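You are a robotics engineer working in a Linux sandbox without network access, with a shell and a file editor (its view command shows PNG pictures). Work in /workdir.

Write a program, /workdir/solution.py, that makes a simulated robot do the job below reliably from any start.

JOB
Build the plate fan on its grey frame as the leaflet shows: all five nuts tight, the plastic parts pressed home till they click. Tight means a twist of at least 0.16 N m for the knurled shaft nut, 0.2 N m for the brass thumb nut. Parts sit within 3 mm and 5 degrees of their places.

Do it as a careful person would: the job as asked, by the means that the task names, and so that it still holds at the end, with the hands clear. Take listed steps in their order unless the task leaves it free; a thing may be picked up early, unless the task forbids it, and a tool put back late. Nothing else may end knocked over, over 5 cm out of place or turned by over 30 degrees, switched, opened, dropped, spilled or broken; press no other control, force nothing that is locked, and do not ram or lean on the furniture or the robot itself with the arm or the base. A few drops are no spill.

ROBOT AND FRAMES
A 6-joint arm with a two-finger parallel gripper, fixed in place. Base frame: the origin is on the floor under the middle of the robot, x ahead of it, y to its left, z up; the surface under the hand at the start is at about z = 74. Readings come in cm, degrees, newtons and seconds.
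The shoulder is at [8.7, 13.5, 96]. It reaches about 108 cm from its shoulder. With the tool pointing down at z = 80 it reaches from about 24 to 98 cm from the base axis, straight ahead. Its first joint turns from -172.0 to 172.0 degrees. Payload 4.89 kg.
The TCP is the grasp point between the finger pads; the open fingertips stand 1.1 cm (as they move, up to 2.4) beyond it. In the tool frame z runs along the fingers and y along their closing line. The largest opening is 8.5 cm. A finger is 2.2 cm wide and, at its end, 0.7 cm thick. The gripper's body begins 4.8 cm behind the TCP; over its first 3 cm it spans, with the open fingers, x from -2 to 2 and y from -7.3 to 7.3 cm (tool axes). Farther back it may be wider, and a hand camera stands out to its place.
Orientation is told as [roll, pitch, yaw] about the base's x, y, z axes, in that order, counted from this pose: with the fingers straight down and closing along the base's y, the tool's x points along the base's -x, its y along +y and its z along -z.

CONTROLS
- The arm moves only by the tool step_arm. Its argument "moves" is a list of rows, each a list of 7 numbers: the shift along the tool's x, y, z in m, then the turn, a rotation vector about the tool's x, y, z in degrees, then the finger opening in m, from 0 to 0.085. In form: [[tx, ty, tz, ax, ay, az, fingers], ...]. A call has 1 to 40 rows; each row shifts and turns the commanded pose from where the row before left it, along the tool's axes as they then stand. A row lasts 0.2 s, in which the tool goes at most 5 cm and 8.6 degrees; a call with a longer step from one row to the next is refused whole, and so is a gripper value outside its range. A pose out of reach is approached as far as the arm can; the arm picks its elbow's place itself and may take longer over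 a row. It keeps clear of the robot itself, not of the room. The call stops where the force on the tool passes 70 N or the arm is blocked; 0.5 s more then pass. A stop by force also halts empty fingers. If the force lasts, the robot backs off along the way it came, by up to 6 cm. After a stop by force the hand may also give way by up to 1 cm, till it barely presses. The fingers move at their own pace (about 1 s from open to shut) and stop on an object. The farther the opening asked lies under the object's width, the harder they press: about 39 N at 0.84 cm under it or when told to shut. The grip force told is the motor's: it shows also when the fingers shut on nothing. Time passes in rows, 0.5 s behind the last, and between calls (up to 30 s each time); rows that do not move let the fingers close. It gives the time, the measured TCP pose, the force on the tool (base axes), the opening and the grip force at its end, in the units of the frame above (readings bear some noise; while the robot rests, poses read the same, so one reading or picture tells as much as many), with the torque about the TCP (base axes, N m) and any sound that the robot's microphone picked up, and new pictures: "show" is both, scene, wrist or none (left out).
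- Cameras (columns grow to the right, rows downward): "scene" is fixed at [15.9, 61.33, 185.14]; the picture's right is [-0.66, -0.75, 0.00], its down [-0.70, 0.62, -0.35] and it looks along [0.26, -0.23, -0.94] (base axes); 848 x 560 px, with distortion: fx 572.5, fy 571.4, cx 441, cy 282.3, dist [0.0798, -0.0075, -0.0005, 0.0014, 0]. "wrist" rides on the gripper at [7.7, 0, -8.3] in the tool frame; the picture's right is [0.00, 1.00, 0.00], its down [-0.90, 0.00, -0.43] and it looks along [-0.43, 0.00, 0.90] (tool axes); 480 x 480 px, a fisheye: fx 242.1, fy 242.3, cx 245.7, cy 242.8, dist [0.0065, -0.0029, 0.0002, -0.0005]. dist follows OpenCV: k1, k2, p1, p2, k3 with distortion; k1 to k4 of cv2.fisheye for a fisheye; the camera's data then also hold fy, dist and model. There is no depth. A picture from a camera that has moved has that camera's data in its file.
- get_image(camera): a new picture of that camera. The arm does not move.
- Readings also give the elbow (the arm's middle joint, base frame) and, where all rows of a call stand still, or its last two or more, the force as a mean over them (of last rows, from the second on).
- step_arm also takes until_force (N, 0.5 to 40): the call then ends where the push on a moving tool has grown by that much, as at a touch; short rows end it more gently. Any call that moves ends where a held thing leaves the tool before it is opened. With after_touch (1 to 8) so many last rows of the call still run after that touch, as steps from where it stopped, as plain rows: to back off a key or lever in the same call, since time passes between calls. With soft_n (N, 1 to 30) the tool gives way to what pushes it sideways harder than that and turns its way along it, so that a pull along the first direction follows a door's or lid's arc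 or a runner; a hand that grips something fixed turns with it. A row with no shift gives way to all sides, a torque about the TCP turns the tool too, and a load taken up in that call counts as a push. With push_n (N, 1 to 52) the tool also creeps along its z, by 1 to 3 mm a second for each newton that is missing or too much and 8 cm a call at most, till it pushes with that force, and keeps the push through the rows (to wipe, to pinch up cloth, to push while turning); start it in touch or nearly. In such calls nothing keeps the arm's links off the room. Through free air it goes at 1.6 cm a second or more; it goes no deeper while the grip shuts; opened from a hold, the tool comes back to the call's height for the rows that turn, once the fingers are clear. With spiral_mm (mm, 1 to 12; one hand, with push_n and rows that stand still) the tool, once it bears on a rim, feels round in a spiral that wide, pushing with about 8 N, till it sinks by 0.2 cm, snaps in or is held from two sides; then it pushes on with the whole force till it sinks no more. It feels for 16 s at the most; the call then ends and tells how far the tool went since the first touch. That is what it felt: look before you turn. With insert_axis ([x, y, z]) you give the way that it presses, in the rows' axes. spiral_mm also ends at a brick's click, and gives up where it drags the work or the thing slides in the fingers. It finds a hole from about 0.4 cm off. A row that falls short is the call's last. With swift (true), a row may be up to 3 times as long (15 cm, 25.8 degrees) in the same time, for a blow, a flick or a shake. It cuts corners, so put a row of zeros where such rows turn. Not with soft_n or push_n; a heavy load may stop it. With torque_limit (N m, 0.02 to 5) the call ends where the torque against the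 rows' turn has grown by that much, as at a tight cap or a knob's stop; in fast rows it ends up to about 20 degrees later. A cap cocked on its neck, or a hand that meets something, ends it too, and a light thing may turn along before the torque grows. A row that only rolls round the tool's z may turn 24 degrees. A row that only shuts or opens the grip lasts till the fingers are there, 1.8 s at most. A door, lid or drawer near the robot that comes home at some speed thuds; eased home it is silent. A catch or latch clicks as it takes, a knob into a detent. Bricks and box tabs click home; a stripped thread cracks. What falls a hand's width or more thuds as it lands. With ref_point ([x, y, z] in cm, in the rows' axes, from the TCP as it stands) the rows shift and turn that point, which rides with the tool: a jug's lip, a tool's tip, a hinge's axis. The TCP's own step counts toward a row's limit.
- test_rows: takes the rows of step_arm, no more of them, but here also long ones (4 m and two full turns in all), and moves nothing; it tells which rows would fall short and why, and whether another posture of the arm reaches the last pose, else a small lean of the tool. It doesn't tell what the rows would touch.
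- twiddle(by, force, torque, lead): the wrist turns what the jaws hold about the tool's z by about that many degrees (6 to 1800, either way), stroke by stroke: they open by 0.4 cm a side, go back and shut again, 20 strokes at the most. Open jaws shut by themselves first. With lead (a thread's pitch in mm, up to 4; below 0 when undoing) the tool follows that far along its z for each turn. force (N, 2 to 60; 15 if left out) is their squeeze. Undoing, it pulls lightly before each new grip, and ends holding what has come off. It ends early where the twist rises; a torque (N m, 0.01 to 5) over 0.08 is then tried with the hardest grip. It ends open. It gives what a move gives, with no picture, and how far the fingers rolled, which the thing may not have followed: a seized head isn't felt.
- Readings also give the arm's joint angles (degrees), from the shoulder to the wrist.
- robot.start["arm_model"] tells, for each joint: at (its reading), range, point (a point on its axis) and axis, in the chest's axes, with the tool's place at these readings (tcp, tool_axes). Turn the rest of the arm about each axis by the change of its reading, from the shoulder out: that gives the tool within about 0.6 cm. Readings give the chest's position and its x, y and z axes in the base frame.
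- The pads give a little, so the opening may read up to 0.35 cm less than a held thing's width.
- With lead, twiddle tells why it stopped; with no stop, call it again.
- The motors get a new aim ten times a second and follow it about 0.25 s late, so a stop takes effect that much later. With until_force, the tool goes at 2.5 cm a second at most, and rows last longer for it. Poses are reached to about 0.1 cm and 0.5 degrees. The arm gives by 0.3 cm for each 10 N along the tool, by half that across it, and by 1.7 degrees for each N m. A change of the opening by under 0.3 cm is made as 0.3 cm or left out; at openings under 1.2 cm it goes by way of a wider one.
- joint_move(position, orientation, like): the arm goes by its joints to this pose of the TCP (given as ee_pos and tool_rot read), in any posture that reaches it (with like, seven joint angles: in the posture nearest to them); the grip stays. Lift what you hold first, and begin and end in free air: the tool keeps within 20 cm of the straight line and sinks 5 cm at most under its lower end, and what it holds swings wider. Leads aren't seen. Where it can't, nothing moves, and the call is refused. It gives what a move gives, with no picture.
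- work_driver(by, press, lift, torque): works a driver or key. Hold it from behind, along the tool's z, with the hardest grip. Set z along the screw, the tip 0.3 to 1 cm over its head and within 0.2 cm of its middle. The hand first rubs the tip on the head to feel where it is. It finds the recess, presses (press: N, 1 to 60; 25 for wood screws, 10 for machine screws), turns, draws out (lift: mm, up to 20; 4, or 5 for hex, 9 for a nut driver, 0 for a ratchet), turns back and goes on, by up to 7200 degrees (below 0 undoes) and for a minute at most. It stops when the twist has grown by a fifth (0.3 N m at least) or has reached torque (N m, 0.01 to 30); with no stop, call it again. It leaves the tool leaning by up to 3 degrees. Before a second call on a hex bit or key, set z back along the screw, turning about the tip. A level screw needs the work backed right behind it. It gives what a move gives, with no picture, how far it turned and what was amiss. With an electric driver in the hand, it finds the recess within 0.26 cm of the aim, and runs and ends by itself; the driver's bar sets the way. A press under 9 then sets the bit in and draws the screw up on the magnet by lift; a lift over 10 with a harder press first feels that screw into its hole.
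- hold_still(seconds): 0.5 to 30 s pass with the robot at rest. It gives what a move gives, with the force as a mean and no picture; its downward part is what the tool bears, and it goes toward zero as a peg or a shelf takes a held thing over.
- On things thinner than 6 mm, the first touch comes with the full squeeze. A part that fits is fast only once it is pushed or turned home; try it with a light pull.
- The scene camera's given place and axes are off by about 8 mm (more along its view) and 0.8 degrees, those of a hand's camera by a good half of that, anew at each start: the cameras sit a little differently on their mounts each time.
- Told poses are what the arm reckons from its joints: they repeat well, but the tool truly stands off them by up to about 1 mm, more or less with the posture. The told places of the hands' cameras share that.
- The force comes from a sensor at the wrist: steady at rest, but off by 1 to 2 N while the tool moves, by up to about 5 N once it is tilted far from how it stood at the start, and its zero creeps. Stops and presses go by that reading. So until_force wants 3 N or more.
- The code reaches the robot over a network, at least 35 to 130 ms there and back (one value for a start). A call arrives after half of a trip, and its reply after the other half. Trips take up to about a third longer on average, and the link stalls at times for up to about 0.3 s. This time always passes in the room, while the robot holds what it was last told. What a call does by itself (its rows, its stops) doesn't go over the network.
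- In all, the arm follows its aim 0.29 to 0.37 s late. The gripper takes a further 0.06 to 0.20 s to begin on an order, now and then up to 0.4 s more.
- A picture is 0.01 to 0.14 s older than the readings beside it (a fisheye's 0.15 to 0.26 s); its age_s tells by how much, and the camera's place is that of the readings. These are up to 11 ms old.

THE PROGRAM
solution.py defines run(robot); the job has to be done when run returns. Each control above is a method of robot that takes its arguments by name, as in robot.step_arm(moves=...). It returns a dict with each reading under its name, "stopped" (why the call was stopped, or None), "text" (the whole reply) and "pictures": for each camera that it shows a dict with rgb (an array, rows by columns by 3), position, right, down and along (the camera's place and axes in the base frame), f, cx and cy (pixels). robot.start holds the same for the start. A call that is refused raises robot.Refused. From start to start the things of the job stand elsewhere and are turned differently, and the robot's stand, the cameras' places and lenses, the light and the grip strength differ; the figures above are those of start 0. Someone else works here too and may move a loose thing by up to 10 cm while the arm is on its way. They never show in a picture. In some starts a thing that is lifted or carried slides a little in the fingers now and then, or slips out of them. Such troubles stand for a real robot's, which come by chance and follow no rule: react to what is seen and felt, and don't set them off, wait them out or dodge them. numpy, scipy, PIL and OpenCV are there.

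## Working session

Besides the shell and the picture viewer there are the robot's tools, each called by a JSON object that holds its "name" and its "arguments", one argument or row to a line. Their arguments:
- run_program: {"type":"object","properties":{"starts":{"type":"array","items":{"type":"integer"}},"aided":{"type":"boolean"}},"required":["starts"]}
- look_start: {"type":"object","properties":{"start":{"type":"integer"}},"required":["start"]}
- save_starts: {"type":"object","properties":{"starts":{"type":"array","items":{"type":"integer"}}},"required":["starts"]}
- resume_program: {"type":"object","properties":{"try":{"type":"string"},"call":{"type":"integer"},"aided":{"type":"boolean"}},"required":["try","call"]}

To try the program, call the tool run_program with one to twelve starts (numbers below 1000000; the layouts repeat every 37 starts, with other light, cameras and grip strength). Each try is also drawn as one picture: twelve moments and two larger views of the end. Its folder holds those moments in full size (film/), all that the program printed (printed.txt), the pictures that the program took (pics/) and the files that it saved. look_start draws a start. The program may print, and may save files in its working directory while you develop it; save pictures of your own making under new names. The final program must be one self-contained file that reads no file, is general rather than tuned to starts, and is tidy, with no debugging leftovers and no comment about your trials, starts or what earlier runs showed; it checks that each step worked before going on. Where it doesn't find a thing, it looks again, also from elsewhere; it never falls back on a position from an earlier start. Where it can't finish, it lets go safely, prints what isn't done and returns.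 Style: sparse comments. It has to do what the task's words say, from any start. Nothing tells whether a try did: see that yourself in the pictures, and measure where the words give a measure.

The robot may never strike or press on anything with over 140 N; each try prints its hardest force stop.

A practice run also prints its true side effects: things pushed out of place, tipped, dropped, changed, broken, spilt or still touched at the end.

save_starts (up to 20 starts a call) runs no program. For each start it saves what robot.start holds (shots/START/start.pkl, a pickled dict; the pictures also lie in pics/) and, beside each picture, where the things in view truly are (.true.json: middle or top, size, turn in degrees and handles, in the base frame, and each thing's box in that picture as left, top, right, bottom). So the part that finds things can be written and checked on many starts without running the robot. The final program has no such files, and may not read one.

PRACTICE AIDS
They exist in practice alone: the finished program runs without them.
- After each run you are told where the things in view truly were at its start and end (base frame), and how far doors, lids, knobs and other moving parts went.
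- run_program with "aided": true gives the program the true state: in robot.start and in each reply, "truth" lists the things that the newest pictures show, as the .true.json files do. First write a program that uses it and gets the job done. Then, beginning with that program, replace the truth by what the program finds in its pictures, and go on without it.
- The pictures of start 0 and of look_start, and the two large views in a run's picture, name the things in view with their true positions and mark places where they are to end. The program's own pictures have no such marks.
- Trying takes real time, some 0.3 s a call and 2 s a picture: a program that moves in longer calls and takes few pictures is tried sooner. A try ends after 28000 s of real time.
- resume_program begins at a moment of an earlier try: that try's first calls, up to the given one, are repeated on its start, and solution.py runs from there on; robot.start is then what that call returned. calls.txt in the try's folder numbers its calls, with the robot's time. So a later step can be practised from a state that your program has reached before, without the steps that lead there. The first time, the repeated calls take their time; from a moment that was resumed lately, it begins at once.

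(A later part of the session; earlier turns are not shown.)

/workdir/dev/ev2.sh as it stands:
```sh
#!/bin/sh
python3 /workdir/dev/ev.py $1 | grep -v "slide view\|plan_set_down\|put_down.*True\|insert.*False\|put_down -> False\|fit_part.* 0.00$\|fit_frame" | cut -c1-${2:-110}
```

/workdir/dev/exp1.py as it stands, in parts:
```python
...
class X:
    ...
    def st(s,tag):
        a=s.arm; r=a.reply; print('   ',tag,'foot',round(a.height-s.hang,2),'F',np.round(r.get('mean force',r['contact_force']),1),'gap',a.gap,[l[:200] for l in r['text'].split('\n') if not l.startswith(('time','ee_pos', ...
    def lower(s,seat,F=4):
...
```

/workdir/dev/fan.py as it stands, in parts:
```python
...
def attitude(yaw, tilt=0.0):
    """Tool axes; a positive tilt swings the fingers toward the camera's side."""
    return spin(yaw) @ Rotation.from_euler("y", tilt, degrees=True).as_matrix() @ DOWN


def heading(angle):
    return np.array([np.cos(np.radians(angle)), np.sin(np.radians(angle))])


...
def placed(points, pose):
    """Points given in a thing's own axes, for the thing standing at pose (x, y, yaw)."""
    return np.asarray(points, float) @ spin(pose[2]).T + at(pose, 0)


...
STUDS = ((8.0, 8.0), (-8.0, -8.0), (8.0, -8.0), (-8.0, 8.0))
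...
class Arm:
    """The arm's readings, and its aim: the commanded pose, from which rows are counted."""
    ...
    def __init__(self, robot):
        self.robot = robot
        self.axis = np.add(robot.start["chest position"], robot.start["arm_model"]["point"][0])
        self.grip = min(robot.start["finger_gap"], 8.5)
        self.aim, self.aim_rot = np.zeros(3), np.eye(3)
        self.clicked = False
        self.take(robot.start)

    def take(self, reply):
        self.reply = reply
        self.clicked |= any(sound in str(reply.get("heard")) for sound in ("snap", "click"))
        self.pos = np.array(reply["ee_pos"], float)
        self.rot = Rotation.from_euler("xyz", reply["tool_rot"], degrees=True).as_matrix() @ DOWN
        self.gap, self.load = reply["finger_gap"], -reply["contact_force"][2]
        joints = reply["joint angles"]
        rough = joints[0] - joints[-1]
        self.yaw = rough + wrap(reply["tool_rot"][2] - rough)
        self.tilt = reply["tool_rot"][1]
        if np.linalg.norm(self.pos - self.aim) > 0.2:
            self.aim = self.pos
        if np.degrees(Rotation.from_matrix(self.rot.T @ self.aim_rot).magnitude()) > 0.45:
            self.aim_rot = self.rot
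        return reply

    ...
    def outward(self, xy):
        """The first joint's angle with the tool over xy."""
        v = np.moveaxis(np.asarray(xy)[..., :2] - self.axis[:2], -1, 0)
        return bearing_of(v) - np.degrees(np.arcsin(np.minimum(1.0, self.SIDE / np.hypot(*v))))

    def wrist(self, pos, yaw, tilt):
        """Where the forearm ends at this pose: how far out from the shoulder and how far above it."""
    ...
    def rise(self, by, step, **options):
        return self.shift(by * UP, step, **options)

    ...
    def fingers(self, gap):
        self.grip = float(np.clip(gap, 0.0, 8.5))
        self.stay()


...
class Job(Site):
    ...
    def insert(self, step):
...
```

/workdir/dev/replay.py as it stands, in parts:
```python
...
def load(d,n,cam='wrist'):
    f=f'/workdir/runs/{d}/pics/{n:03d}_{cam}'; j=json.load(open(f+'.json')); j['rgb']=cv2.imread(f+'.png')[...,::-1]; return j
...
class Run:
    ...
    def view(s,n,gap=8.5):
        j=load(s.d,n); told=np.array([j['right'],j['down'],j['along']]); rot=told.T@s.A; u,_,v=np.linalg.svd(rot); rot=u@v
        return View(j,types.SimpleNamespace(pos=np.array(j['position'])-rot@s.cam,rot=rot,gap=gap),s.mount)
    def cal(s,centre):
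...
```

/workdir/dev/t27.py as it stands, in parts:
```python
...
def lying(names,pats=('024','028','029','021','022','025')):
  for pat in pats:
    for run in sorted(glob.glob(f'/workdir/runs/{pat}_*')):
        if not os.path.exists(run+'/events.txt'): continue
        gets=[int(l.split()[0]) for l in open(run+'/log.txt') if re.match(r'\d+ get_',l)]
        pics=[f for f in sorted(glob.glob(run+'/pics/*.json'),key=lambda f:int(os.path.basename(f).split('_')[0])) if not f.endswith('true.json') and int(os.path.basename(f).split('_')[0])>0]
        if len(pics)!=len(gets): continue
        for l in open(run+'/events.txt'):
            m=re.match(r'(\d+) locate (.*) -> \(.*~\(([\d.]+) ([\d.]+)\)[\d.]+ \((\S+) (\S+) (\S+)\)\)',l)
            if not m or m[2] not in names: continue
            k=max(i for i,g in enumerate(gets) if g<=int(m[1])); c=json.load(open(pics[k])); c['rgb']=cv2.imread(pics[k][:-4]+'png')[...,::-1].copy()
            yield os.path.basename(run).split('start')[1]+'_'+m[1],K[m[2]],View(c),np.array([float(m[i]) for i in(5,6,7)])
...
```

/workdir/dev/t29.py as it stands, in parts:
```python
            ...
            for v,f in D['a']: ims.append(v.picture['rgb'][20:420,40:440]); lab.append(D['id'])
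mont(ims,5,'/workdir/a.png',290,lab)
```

View /workdir/runs/035_start30/film.png

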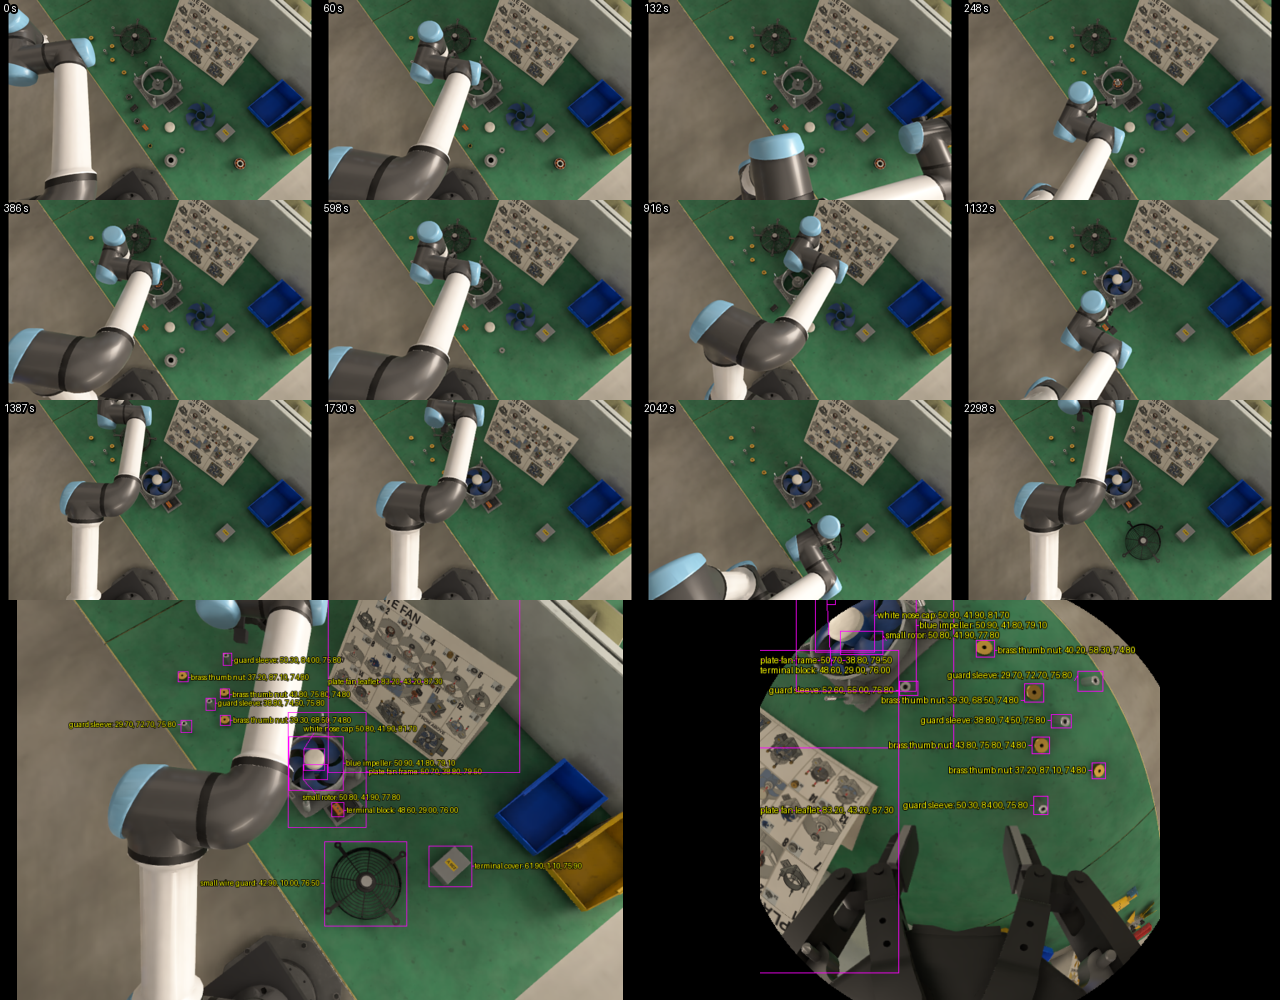

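```bash
cd /workdir; cat > solution.py <<'E'
import sys
sys.path.insert(0,'/workdir/dev')
from fan import *
def run(robot):
    arm=Arm(robot); arm.grip=3.2
    def show(t): r=arm.reply; print(t,r['ee_pos'],r['tool_rot'],r['contact_force'],r['finger_gap'],r['grasp_force'],r['joint angles'],r['elbow'],r['stopped'],'|',r['text'][-260:].replace('\n',' '))
    print(arm.pos,arm.yaw,arm.tilt)
    print(arm.rise(-2.86,0.3,until_force=5)); show('down')
    robot.get_image(camera='wrist'); robot.get_image(camera='scene')
    arm.fingers(0.1); show('shut')
    robot.get_image(camera='wrist')
    arm.fingers(3.2); show('open')
    arm.rise(16-arm.height,1.5); show('up')
E
cd runs/035_start30; awk '$2>1085 && $2<1260{printf "%s:%s:%s ",$1,$2,substr($4,1,4)}' calls.txt; python3 - <<'E'
import json,glob,sys
sys.path.insert(0,'/workdir/dev')
from replay import *
L=[l.split() for l in open('calls.txt')]; G=[l for l in L if l[-1].startswith('get')]
P=sorted(glob.glob('pics/*.json'),key=lambda f:int(f.split('/')[1].split('_')[0]))[2:]
print(len(G),len(P)); ims=[]
for g,f in zip(G,P):
    if 1120<float(g[1])<1235 and 'wrist' in f:
        j=json.load(open(f)); print(g[:2],f,j['position'],j['along']); im=cv2.imread(f.replace('json','png')); cv2.putText(im,g[1],(5,25),0,.8,(0,255,255),2); ims.append(cv2.resize(im,(380,380)))
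ims=(ims+[ims[0]*0]*8)[:8]
cv2.imwrite('/workdir/a.png',np.vstack([np.hstack(ims[:4]),np.hstack(ims[4:])]))
E
```

```text
440:1085.8:step 441:1087.2:step 442:1089.2:step 443:1091.0:step 444:1092.7:step 445:1094.5:step 446:1096.1:step 447:1097.6:step 448:1098.5:step 449:1100.4:step 450:1100.5:get_ 451:1102.3:step 452:1102.4:get_ 453:1104.6:step 454:1104.6:get_ 455:1108.8:step 456:1108.9:get_ 457:1113.1:step 458:1113.1:get_ 459:1117.3:step 460:1117.4:get_ 461:1121.0:step 462:1121.1:get_ 463:1127.0:test 464:1128.5:step 465:1132.2:step 466:1137.1:step 467:1138.6:step 468:1140.1:step 469:1141.6:step 470:1143.1:step 471:1144.6:step 472:1144.7:get_ 473:1146.9:step 474:1148.2:step 475:1148.3:get_ 476:1150.8:step 477:1153.1:step 478:1158.0:step 479:1159.5:step 480:1161.0:step 481:1162.5:step 482:1164.0:step 483:1165.5:step 484:1165.6:get_ 485:1168.0:step 486:1169.2:step 487:1170.7:step 488:1172.0:step 489:1189.3:step 490:1190.4:step 491:1191.7:step 492:1193.2:step 493:1194.7:step 494:1196.2:step 495:1197.7:step 496:1199.2:step 497:1201.6:step 498:1203.3:step 499:1205.0:step 500:1206.7:step 501:1208.4:step 502:1210.7:step 503:1211.6:step 504:1215.7:step 505:1215.8:get_ 506:1217.6:step 507:1217.7:get_ 508:1219.8:step 509:1219.9:get_ 510:1224.1:step 511:1224.2:get_ 512:1228.3:step 513:1228.4:get_ 514:1232.6:step 515:1232.7:get_ 516:1236.0:step 517:1236.1:get_ 518:1240.3:test 519:1241.8:step 520:1247.6:step 521:1252.3:step 522:1253.8:step 523:1253.8:get_ 524:1256.2:step 525:1257.7:step 526:1257.8:get_ 254 254
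['462', '1121.1'] pics/512_wrist.json [32.23, 26.87, 98.35] [0.388, 0.1849, -0.9029]
['472', '1144.7'] pics/523_wrist.json [32.86, 18.96, 87.8] [-0.0404, 0.4285, -0.9027]
['475', '1148.3'] pics/526_wrist.json [32.91, 19.0, 85.73] [-0.0406, 0.4286, -0.9027]
['484', '1165.6'] pics/535_wrist.json [49.18, 21.32, 87.9] [0.0013, 0.4291, -0.9033]
['505', '1215.8'] pics/557_wrist.json [50.93, 41.94, 98.42] [0.4354, 0.0011, -0.9002]
['507', '1217.7'] pics/559_wrist.json [50.83, 40.86, 104.06] [0.4264, -0.0121, -0.9045]
['509', '1219.9'] pics/561_wrist.json [50.34, 28.84, 104.03] [0.4265, -0.0119, -0.9044]
['511', '1224.2'] pics/563_wrist.json [62.76, 40.62, 104.04] [0.018, 0.4292, -0.9031]
['513', '1228.4'] pics/565_wrist.json [51.17, 52.85, 103.98] [0.4284, -0.0146, -0.9035]
['515', '1232.7'] pics/567_wrist.json [38.78, 41.31, 103.86] [0.0176, 0.433, -0.9012]
```

View /workdir/a.png

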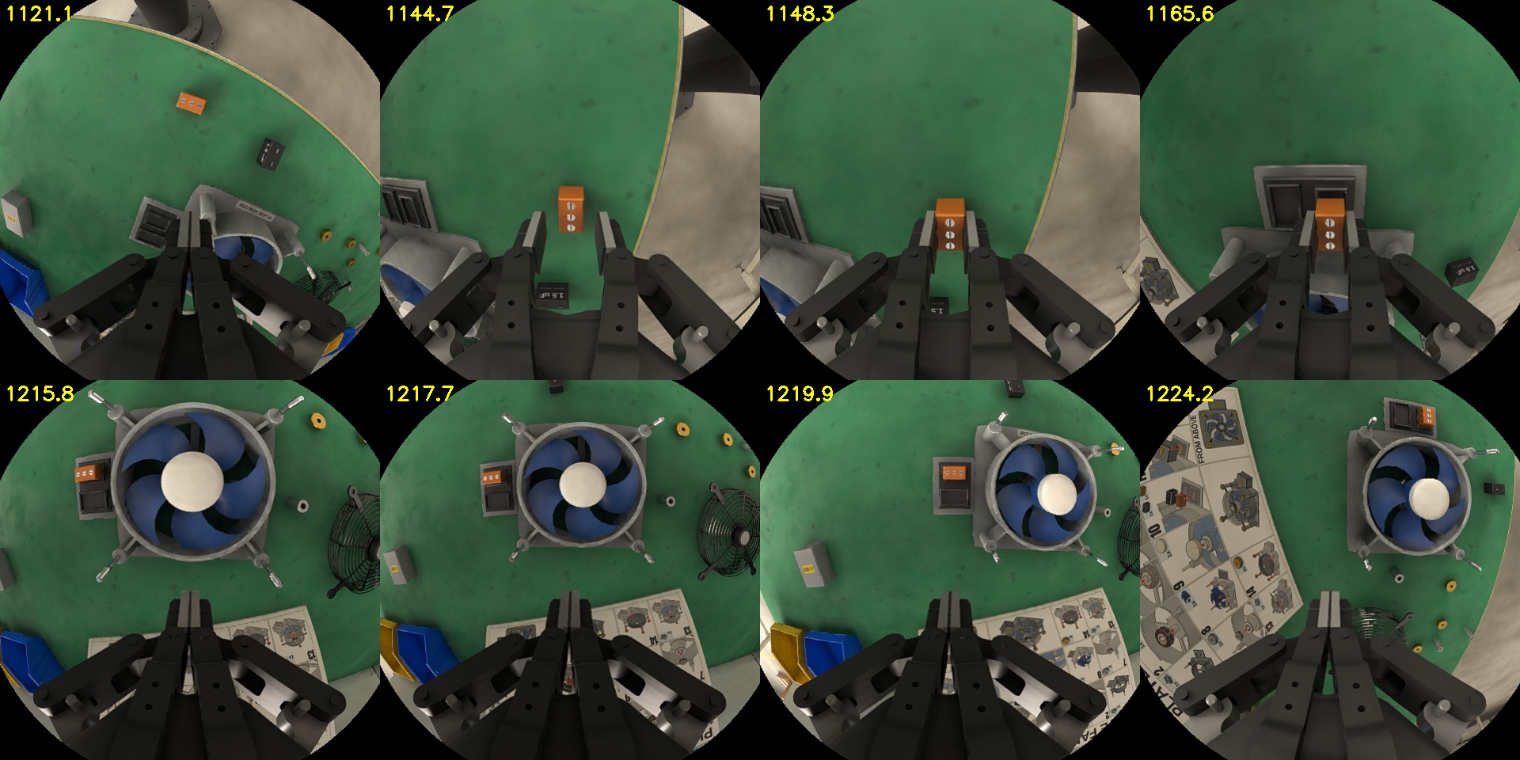

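{"name": "resume_program", "arguments": {
  "try": "035_start29",
  "call": 671,
  "aided": true
}}

```text
start 29: the program ran to its end; ended at 1513 s after 7 calls; force stops 0; side effects: none; picture: runs/036_start29/film.png
truly, at the start (base frame, cm): plate fan frame middle [54.2, 45.0, 79.5], turned -83.0 degrees; small stator middle [43.5, 1.4, 75.2], turned -53.0 degrees; sealed bearing middle [37.7, 51.0, 74.5], turned -97.0 degrees; sealed bearing middle [34.4, 77.6, 74.5], turned 116.0 degrees; brass spacer middle [43.3, 66.5, 74.6], turned -22.0 degrees; small rotor middle [54.3, -2.2, 76.9], turned -35.0 degrees; guard sleeve middle [43.2, 20.7, 75.8], turned 28.0 degrees; guard sleeve middle [51.7, 88.3, 75.8], turned -103.0 degrees; guard sleeve middle [55.8, 82.6, 75.8], turned 154.0 degrees; guard sleeve middle [69.4, 82.8, 75.8], turned -124.0 degrees; small wire guard middle [58.5, 70.0, 76.5], turned -90.0 degrees; knurled shaft nut middle [35.7, 18.8, 74.8], turned 170.0 degrees; blue impeller middle [57.7, 21.8, 75.6], turned -90.0 degrees; white nose cap middle [37.9, 9.9, 75.0], turned 94.0 degrees; terminal block middle [44.9, 16.0, 75.1], turned -80.0 degrees; small capacitor middle [32.8, 67.0, 75.3], turned -3.0 degrees
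truly, at the end (base frame, cm): plate fan frame middle [54.1, 45.1, 79.5], turned -82.0 degrees; small rotor middle [53.7, 48.2, 77.8], turned -8.0 degrees; guard sleeve middle [51.7, 88.3, 75.8], turned -103.0 degrees; guard sleeve middle [55.8, 82.6, 75.8], turned 154.0 degrees; guard sleeve middle [69.6, 82.7, 75.8], turned -125.0 degrees; small wire guard middle [58.5, 70.0, 76.5], turned -90.0 degrees; blue impeller middle [53.7, 48.1, 79.1], turned -89.0 degrees; white nose cap middle [53.7, 48.2, 81.7], turned -148.0 degrees; terminal cover middle [55.4, 35.3, 76.4], turned -82.0 degrees; brass thumb nut middle [41.9, 80.5, 74.8], turned 71.0 degrees; brass thumb nut middle [37.8, 69.7, 74.8], turned 84.0 degrees; brass thumb nut middle [37.5, 57.4, 74.8], turned -42.0 degrees; brass thumb nut middle [43.4, 74.2, 74.8], turned 139.0 degrees; plate fan leaflet middle [84.4, 51.0, 87.3], turned -78.0 degrees
[68.84 81.89 80.87] -119.9 45.2
False
down [69.13, 81.81, 78.76] [0.4, 45.6, -119.9] [1.2, 0.7, 0.4] 3.18 0.1 [42.0, 79.7, 0.0, 32.8, 156.7, 77.5, 167.1] [36.61, 28.5, 103.6] None | .7, 77.5, 167.1] elbow: [36.61, 28.5, 103.6] joints allow a turn about the tool's z of: [0.0, -340.0] the forearm leant on something, up to 21 N chest position: [-0.03, -0.04, 95.99] chest axes: [[1.0, 0.0, 0.0003], [0.0, 1.0, 0.0006], [-0.0003, -0.0006, 1.0]]
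shut [69.02, 81.78, 78.61] [0.1, 45.5, -120.2] [0.7, -0.3, 7.6] 1.59 39.8 [42.0, 79.6, 0.0, 33.1, 156.7, 77.5, 167.3] [36.62, 28.5, 103.71] None | 7, 77.5, 167.3] elbow: [36.62, 28.5, 103.71] joints allow a turn about the tool's z of: [0.0, -340.0] the forearm leant on something, up to 21 N chest position: [-0.01, -0.03, 95.99] chest axes: [[1.0, 0.0, 0.0002], [0.0, 1.0, 0.0004], [-0.0002, -0.0004, 1.0]]
open [69.04, 81.78, 78.52] [0.3, 45.3, -120.1] [1.3, 1.0, 0.7] 3.26 0.0 [42.0, 79.7, 0.0, 32.8, 156.5, 77.8, 167.3] [36.59, 28.51, 103.6] None | 5, 77.8, 167.3] elbow: [36.59, 28.51, 103.6] joints allow a turn about the tool's z of: [0.0, -340.0] the forearm leant on something, up to 15 N chest position: [-0.02, -0.04, 95.99] chest axes: [[1.0, 0.0, 0.0003], [0.0, 1.0, 0.0006], [-0.0003, -0.0006, 1.0]]
up [68.93, 81.83, 89.49] [0.2, 45.0, -120.1] [1.5, 0.7, -0.3] 3.26 0.0 [42.1, 70.9, 0.0, 34.3, 148.7, 77.7, 167.2] [35.32, 27.42, 109.89] None |  0.0, 34.3, 148.7, 77.7, 167.2] elbow: [35.32, 27.42, 109.89] joints allow a turn about the tool's z of: [0.0, -340.0] the forearm leant on something, up to 11 N chest position: [0.0, 0.01, 95.99] chest axes: [[1.0, 0.0, 0.0], [0.0, 1.0, 0.0], [0.0, 0.0, 1.0]]
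```

```bash
cd /workdir/runs; grep -c "leant" */log.txt | grep -v ":0"; grep -h "leant" */log.txt | sed 's/joints allow[^|]*|//' | cut -c1-200 | head -20; cd 035_start30; awk '$2>1255 && $2<1340{printf "%s:%s:%s ",$1,$2,substr($4,1,4)}' calls.txt; python3 - <<'E'
import json,glob,sys,cv2,numpy as np
L=[l.split() for l in open('calls.txt')]; G=[l for l in L if l[-1].startswith('get')]
P=sorted(glob.glob('pics/*.json'),key=lambda f:int(f.split('/')[1].split('_')[0]))[2:]
ims=[]
for g,f in zip(G,P):
    if 1233<float(g[1])<1400 and 'wrist' in f and len(ims)<8:
        j=json.load(open(f)); print(g[:2],f,j['position'],j['along']); im=cv2.imread(f.replace('json','png')); cv2.putText(im,g[1],(5,25),0,.8,(0,255,255),2); ims.append(cv2.resize(im,(380,380)))
cv2.imwrite('/workdir/a.png',np.vstack([np.hstack(ims[:4]),np.hstack(ims[4:])]))
E
```

```text
021_start75/log.txt:2
022_start121/log.txt:1
024_start191/log.txt:1
029_start90/log.txt:4
029_start91/log.txt:1
031_start222/log.txt:1
031_start230/log.txt:9
031_start232/log.txt:1
031_start245/log.txt:1
033_start275/log.txt:3
272 step 15 {'until_force': 6} p[84.2, 64.41, 8.77] r[-0.3, 45.3, -101.6] F[0.6, -0.1, 0.7] M[-0.07, 0.01, 0.03] g6.24/0.1 |  the forearm leant on something, up to 8 N
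317 step 17 {'until_force': 5} p[84.29, 65.0, 5.86] r[0.1, 35.2, -116.8] F[0.1, -0.2, 1.6] M[0.04, 0.0, -0.04] g6.52/0.3 |  the forearm leant on something, up to 8 N | stopped in row 12: the force on 
785 step 21 {'until_force': 4} p[54.29, 54.59, 2.27] r[0.2, 59.9, -20.6] F[2.0, 2.2, 0.3] M[-0.07, 0.23, 0.2] g2.4/28.8 |  the wrist leant on something, up to 6 N | stopped in row 21: the force on the
967 step 39 {'until_force': 4} p[49.2, -52.63, 2.27] r[0.0, 60.0, -3.3] F[-1.4, -0.2, 6.5] M[-0.04, -0.63, 0.05] g3.59/37.5 |  the wrist leant on something, up to 10 N | stopped in row 27: the force o
1423 step 17  p[68.17, -5.05, 16.18] r[-0.4, 59.8, 26.6] F[0.2, -0.4, -1.3] M[-0.01, 0.17, -0.09] g2.67/32.5 |  the wrist leant on something, up to 16 N
1424 step 18 {'until_force': 6} p[68.94, -5.04, 15.11] r[-3.1, 57.3, 24.1] F[0.3, -0.3, -1.6] M[-0.05, 0.2, -0.08] g2.67/32.9 |  the wrist leant on something, up to 82 N | hardest press of base, trunk
1425 step 1  p[69.01, -5.02, 15.16] r[-2.8, 57.4, 24.4] F[0.3, -0.2, -1.2] M[-0.06, 0.22, -0.08] g3.8/0.3 |  the wrist leant on something, up to 14 N | heard: thud | hardest press of base, trunk or ar
1426 step 1  p[68.92, -5.0, 15.72] r[-2.5, 57.7, 24.6] F[0.2, -0.7, -1.3] M[-0.02, 0.25, -0.15] g3.8/0.0 |  the wrist leant on something, up to 12 N | hardest press of base, trunk or arm so far: 81 N 
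760 step 39 {'until_force': 4} p[65.57, 28.05, 2.23] r[0.0, 60.3, 58.0] F[-0.1, 0.3, 3.7] M[0.25, -0.14, 0.16] g2.72/30.0 |  the wrist leant on something, up to 9 N | stopped in row 28: the force on t
324 step 16 {'until_force': 6} p[71.93, 4.27, 15.83] r[-3.1, 58.0, 49.0] F[2.1, -0.1, -1.1] M[0.15, 0.09, -0.18] g6.07/36.3 |  the wrist leant on something, up to 82 N | hardest press of base, trunk o
967 step 8 {'until_force': 5} p[68.57, 44.32, 3.82] r[-0.3, 45.4, 166.5] F[2.2, -0.2, -0.7] M[0.03, 0.11, 0.06] g3.4/0.2 |  the forearm leant on something, up to 32 N
968 step 9  p[68.38, 44.38, 15.49] r[0.2, 45.1, 166.9] F[2.4, -0.3, -1.5] M[0.02, 0.06, 0.05] g3.4/0.0 |  the forearm leant on something, up to 29 N
1005 step 8 {'until_force': 5} p[68.44, 44.21, 3.52] r[0.1, 45.0, 166.6] F[2.5, -0.4, -0.7] M[0.03, 0.15, 0.06] g3.37/0.1 |  the forearm leant on something, up to 13 N
1006 step 1  p[68.45, 44.15, 3.45] r[0.0, 45.1, 166.5] F[2.6, -0.4, -0.7] M[0.03, 0.19, 0.06] g2.2/35.5 |  the forearm leant on something, up to 16 N
1007 step 1  p[68.47, 44.18, 3.55] r[-0.3, 45.2, 166.2] F[2.5, -0.3, -0.8] M[0.04, 0.15, 0.06] g3.37/0.1 |  the forearm leant on something, up to 19 N
1008 step 9  p[68.38, 44.2, 15.73] r[0.0, 45.0, 166.5] F[2.3, -0.4, -1.3] M[0.02, 0.07, 0.07] g3.4/0.0 |  the forearm leant on something, up to 18 N
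1180 step 18 {'until_force': 6} p[72.22, 5.36, 7.34] r[0.3, 60.1, 37.2] F[0.7, 4.3, -0.2] M[-0.34, 0.07, 0.42] g3.01/36.0 |  the wrist leant on something, up to 8 N
1181 step 4  p[72.27, 5.39, 6.8] r[0.3, 60.1, 37.1] F[0.9, 4.1, -0.5] M[-0.37, 0.12, 0.4] g3.01/36.4 |  the wrist leant on something, up to 5 N
1182 step 39 {'until_force': 4} p[72.31, 5.37, 2.12] r[0.2, 60.1, 37.1] F[1.3, 4.2, 1.5] M[-0.39, 0.06, 0.41] g3.01/35.8 |  the wrist leant on something, up to 11 N | stopped in row 28: the force on t
692 step 39 {'until_force': 4} p[64.39, 23.55, 2.41] r[-0.5, 59.8, 52.9] F[0.5, -0.1, 2.9] M[0.21, -0.15, 0.05] g2.74/35.9 |  the wrist leant on something, up to 8 N | stopped in row 27: the force on 
524:1256.2:step 525:1257.7:step 526:1257.8:get_ 527:1260.3:step 528:1262.5:step 529:1263.8:step 530:1269.5:step 531:1269.6:get_ 532:1271.7:step 533:1271.8:get_ 534:1276.0:step 535:1276.1:get_ 536:1280.2:step 537:1280.3:get_ 538:1284.4:step 539:1284.5:get_ 540:1288.6:test 541:1288.8:test 542:1292.6:step 543:1292.7:get_ 544:1293.6:step 545:1297.3:step 546:1298.8:step 547:1300.3:step 548:1301.8:step 549:1310.5:step 550:1312.0:step 551:1315.9:step 552:1317.2:step 553:1318.5:step 554:1320.8:step 555:1325.0:step 556:1325.0:get_ 557:1327.4:step 558:1327.5:get_ 559:1334.0:step 560:1334.1:get_ ['517', '1236.1'] pics/569_wrist.json [33.4, 38.42, 98.23] [0.339, 0.2694, -0.9014]
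['523', '1253.8'] pics/575_wrist.json [40.83, 39.55, 88.11] [-0.4253, -0.055, -0.9033]
['526', '1257.8'] pics/579_wrist.json [40.85, 39.55, 85.81] [-0.4256, -0.0551, -0.9032]
['531', '1269.6'] pics/584_wrist.json [50.73, 40.91, 104.1] [0.4287, -0.0119, -0.9034]
['533', '1271.8'] pics/586_wrist.json [50.35, 28.9, 104.06] [0.4288, -0.0117, -0.9033]
['535', '1276.1'] pics/588_wrist.json [62.74, 40.64, 104.05] [0.0135, 0.4317, -0.9019]
['537', '1280.3'] pics/590_wrist.json [51.11, 52.93, 104.05] [0.4305, -0.0162, -0.9025]
['539', '1284.5'] pics/592_wrist.json [38.78, 41.35, 104.0] [0.0138, 0.4319, -0.9018]
```

View /workdir/a.png

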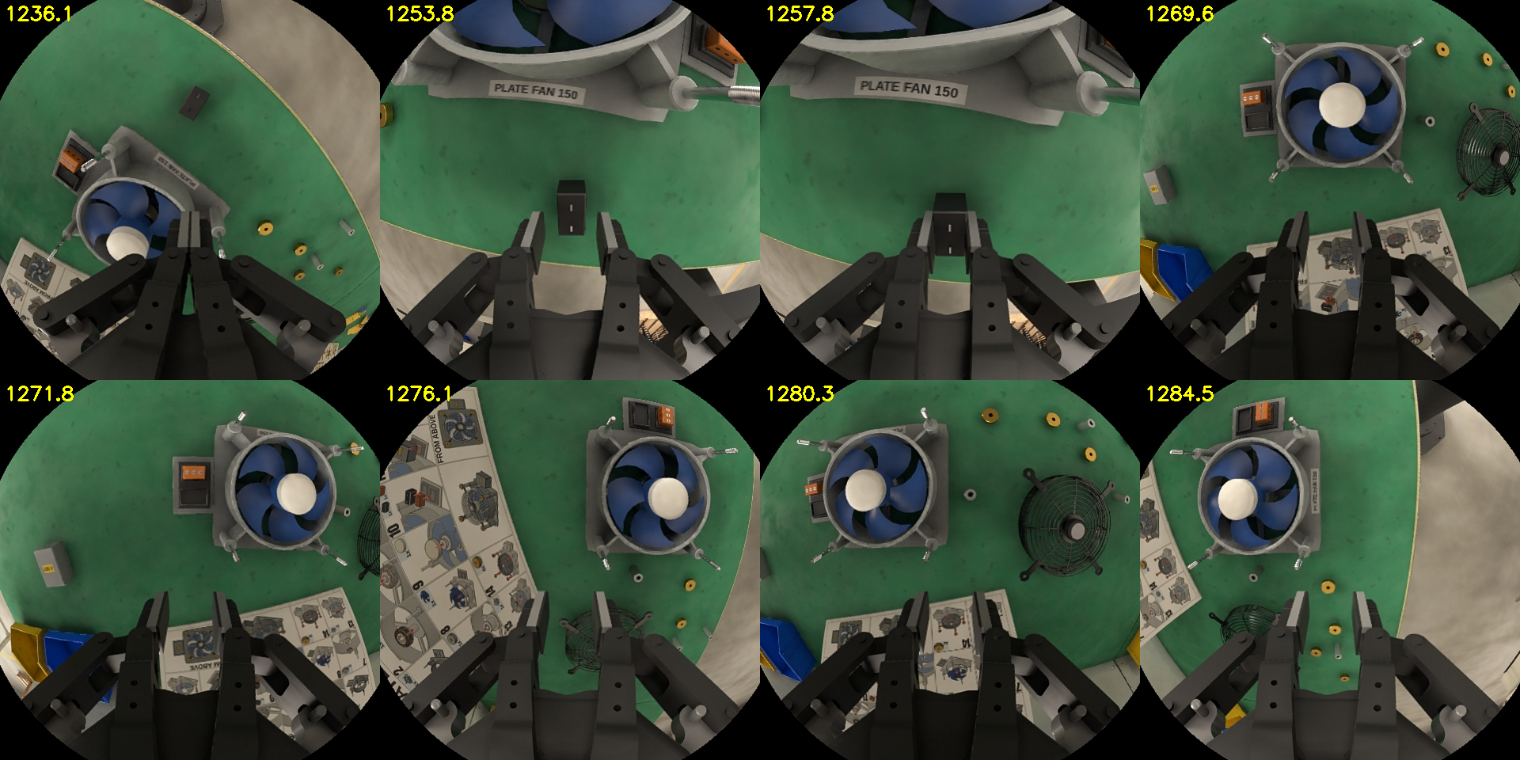

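```bash
cd /workdir/dev; cat > t32.py <<'E'
import re,glob,numpy as np
from fan import *
arm=Arm.__new__(Arm); arm.axis=np.array([8.7,0.15,96.]); 
import pickle
st=pickle.load(open(glob.glob('/workdir/shots/0/start.pkl')[0],'rb')); arm.axis=np.add(st["chest position"], st["arm_model"]["point"][0]); print(arm.axis)
def links(pos,yaw,tilt):
    W=pos-arm.HAND*attitude(yaw,tilt)[:,2]; o=arm.outward(W); r,z=arm.wrist(pos,yaw,tilt)
    E=arm.axis+np.r_[r*heading(o),z]; return W,E+np.r_[arm.SIDE*heading(o+90),0],E
def seg(p,a,b):
    t=np.clip((p-a)@(b-a)/((b-a)@(b-a)),0,1); return np.linalg.norm(p-a-t*(b-a)),t
rows=[]
def one(tag,pos,yaw,tilt,fr,lean):
    W,V,E=links(pos,yaw,tilt); S=placed([(*s,11.) for s in STUDS],fr); back=E+20*((arm.axis+(0,0,25)-E)/np.linalg.norm(arm.axis+(0,0,25)-E))
    d=[min(seg(s,a,b) for s in S) for a,b in((pos+.55*(W-pos),W),(W,V),(V,E),(E,back))]
    rows.append((min(x[0] for x in d),tag,lean,int(tilt),[f'{a:.1f}@{t:.1f}' for a,t in d],(W-(0,0,74)).round(0),round(E[2]-74,1)))
one('29',np.array([69.13,81.81,78.76]),-119.9,45.6,(53.67,48.11,276.96),'forearm 21')
one('29hover',np.array([68.84,81.89,80.87]),-119.9,45.2,(53.67,48.11,276.96),'')
for f in sorted(glob.glob('/workdir/runs/0[23]*/log.txt')):
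    fr=None
    for l in open(f):
        m=re.search(r'fit_frame view -> \(\((\S+) (\S+) (\S+)\) (\S+)',l)
        if m and float(m[4])>.5: fr=tuple(map(float,m.groups()[:3]))
        m=re.search(r' p\[(\S+), (\S+), (\S+)\] r\[(\S+), (\S+), (\S+)\]',l)
        if m and fr:
            v=list(map(float,m.groups())); k=re.search(r'the (\w+) leant on something, up to (\d+)',l)
            if abs(v[4])>20 and v[2]<8 or k: one(f.split('/')[-2]+':'+l.split()[0],np.array(v[:3])+(0,0,74),v[5],v[4],fr,' '.join(k.groups()) if k else '')
seen=set()
for r in sorted(rows,key=lambda r:r[0]):
    key=(r[1].split(':')[0],r[3]//5,round(r[0]/1.5),bool(r[2]))
    if (r[0]<9 or r[2]) and key not in seen: seen.add(key); print(f'{r[0]:.1f}',*r[1:])
print(len(rows))
E
python3 t32.py
```

```text
[6.010e+00 1.000e-02 9.598e+01]
3.8 29 forearm 21 45 ['14.4@0.9', '8.3@1.0', '3.8@0.6', '7.0@0.0'] [61. 67. 22.] 14.7
4.9 031_start230:1006 forearm 16 45 ['10.7@0.2', '9.5@1.0', '4.9@0.6', '7.1@0.0'] [52. 48. 21.] 15.0
6.1 29hover  45 ['16.0@0.7', '9.8@1.0', '6.1@0.6', '8.3@0.0'] [60. 67. 24.] 17.0
6.6 031_start230:964  45 ['11.6@0.1', '10.6@1.0', '6.6@0.6', '8.3@0.0'] [52. 48. 23.] 17.0
6.7 031_start230:999  44 ['11.6@0.1', '10.5@1.0', '6.7@0.6', '8.5@0.0'] [52. 48. 23.] 17.1
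7.0 028_start56:969  45 ['18.7@1.0', '10.7@1.0', '7.0@0.6', '7.5@0.2'] [49. 78. 21.] 14.3
7.2 024_start185:555  24 ['7.2@0.0', '15.7@0.0', '20.1@0.0', '26.7@0.0'] [60. 31. 26.] 29.3
7.3 031_start230:998  44 ['11.8@0.1', '10.9@1.0', '7.3@0.6', '8.9@0.0'] [52. 48. 23.] 17.7
7.4 028_start54:499  25 ['7.4@0.0', '14.9@0.0', '19.1@1.0', '19.1@0.0'] [48. 55. 25.] 29.6
7.4 024_start189:659  23 ['7.4@0.0', '16.8@0.0', '18.0@1.0', '18.0@0.0'] [50. 50. 28.] 28.9
7.6 029_start88:435  60 ['7.6@0.4', '9.7@0.0', '16.3@0.0', '26.1@0.0'] [ 47. -50.  14.] 22.3
7.9 026_start56:185  45 ['19.7@1.0', '12.8@1.0', '7.9@0.8', '8.2@0.1'] [47. 80. 20.] 17.2
7.9 031_start230:986  34 ['10.1@0.0', '9.0@1.0', '7.9@0.3', '10.2@0.1'] [55. 45. 23.] 18.4
8.0 024_start186:206  -24 ['8.0@0.0', '13.5@0.7', '13.7@0.0', '23.0@0.0'] [57. 22. 24.] 21.8
8.1 024_start195:1214  -29 ['12.1@0.3', '8.3@1.0', '8.1@0.1', '10.6@0.2'] [44. 51. 24.] 18.8
8.1 029_start96:840  -29 ['15.7@0.5', '9.3@1.0', '8.1@0.3', '11.9@0.0'] [65. 54. 24.] 19.1
8.2 029_start95:1366  -30 ['8.2@0.0', '15.7@0.0', '13.7@1.0', '13.7@0.0'] [43. 45. 24.] 19.5
8.3 029_start90:584  -30 ['8.3@0.0', '15.0@0.4', '10.2@1.0', '10.2@0.0'] [40. 48. 25.] 19.6
8.6 028_start56:966  45 ['20.1@0.8', '11.8@1.0', '8.6@0.6', '9.5@0.2'] [49. 78. 24.] 17.1
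8.7 022_start41:769  -29 ['8.7@0.0', '16.5@0.0', '13.7@1.0', '13.7@0.0'] [43. 44. 24.] 20.1
8.8 029_start88:433  60 ['8.8@0.2', '12.1@0.0', '19.8@0.0', '28.4@0.0'] [ 47. -50.  19.] 26.9
8.8 022_start122:739  35 ['22.0@0.9', '12.7@1.0', '8.8@1.0', '8.8@0.0'] [50. 77. 23.] 18.5
8.8 024_start196:1519  35 ['21.9@1.0', '12.6@1.0', '8.8@1.0', '8.8@0.0'] [50. 77. 23.] 18.5
8.9 033_start265:610  60 ['8.9@0.5', '10.6@0.1', '12.1@0.5', '14.0@0.0'] [ 85. -27.  14.] 22.8
10.5 022_start121:785 wrist 6 59 ['10.5@0.0', '16.2@0.8', '16.3@0.0', '16.5@0.6'] [74. 47. 14.] 22.1
11.1 029_start91:760 wrist 9 60 ['11.1@0.0', '15.9@0.3', '16.8@0.1', '18.7@0.4'] [77. 46. 14.] 22.5
11.2 031_start245:702 wrist 10 60 ['11.2@0.0', '15.6@0.7', '15.9@0.0', '20.7@0.3'] [77. 37. 14.] 22.6
13.8 031_start232:692 wrist 8 59 ['13.8@0.0', '18.7@0.6', '19.0@0.0', '18.2@0.6'] [77. 40. 15.] 22.8
16.3 031_start230:968 forearm 29 45 ['17.6@0.0', '18.2@1.0', '16.3@0.6', '17.0@0.0'] [52. 48. 33.] 27.0
17.0 031_start230:1181 wrist 5 60 ['17.0@0.0', '22.3@0.5', '22.8@0.0', '26.9@0.5'] [89. 18. 19.] 27.1
21.5 024_start191:967 wrist 10 60 ['22.7@0.2', '21.5@1.0', '21.5@0.0', '27.7@0.6'] [ 70. -54.  14.] 22.1
22.9 033_start275:941 wrist 10 59 ['22.9@0.0', '29.1@0.8', '29.2@0.0', '38.4@0.6'] [81.  5. 14.] 23.0
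30.8 031_start222:324 wrist 82 58 ['30.8@0.0', '33.6@0.2', '34.5@0.0', '40.3@0.7'] [85. 20. 29.] 36.2
36.1 029_start90:1423 wrist 16 59 ['36.1@0.0', '39.1@0.0', '40.3@0.0', '46.7@0.8'] [87.  4. 28.] 36.6
2255
```

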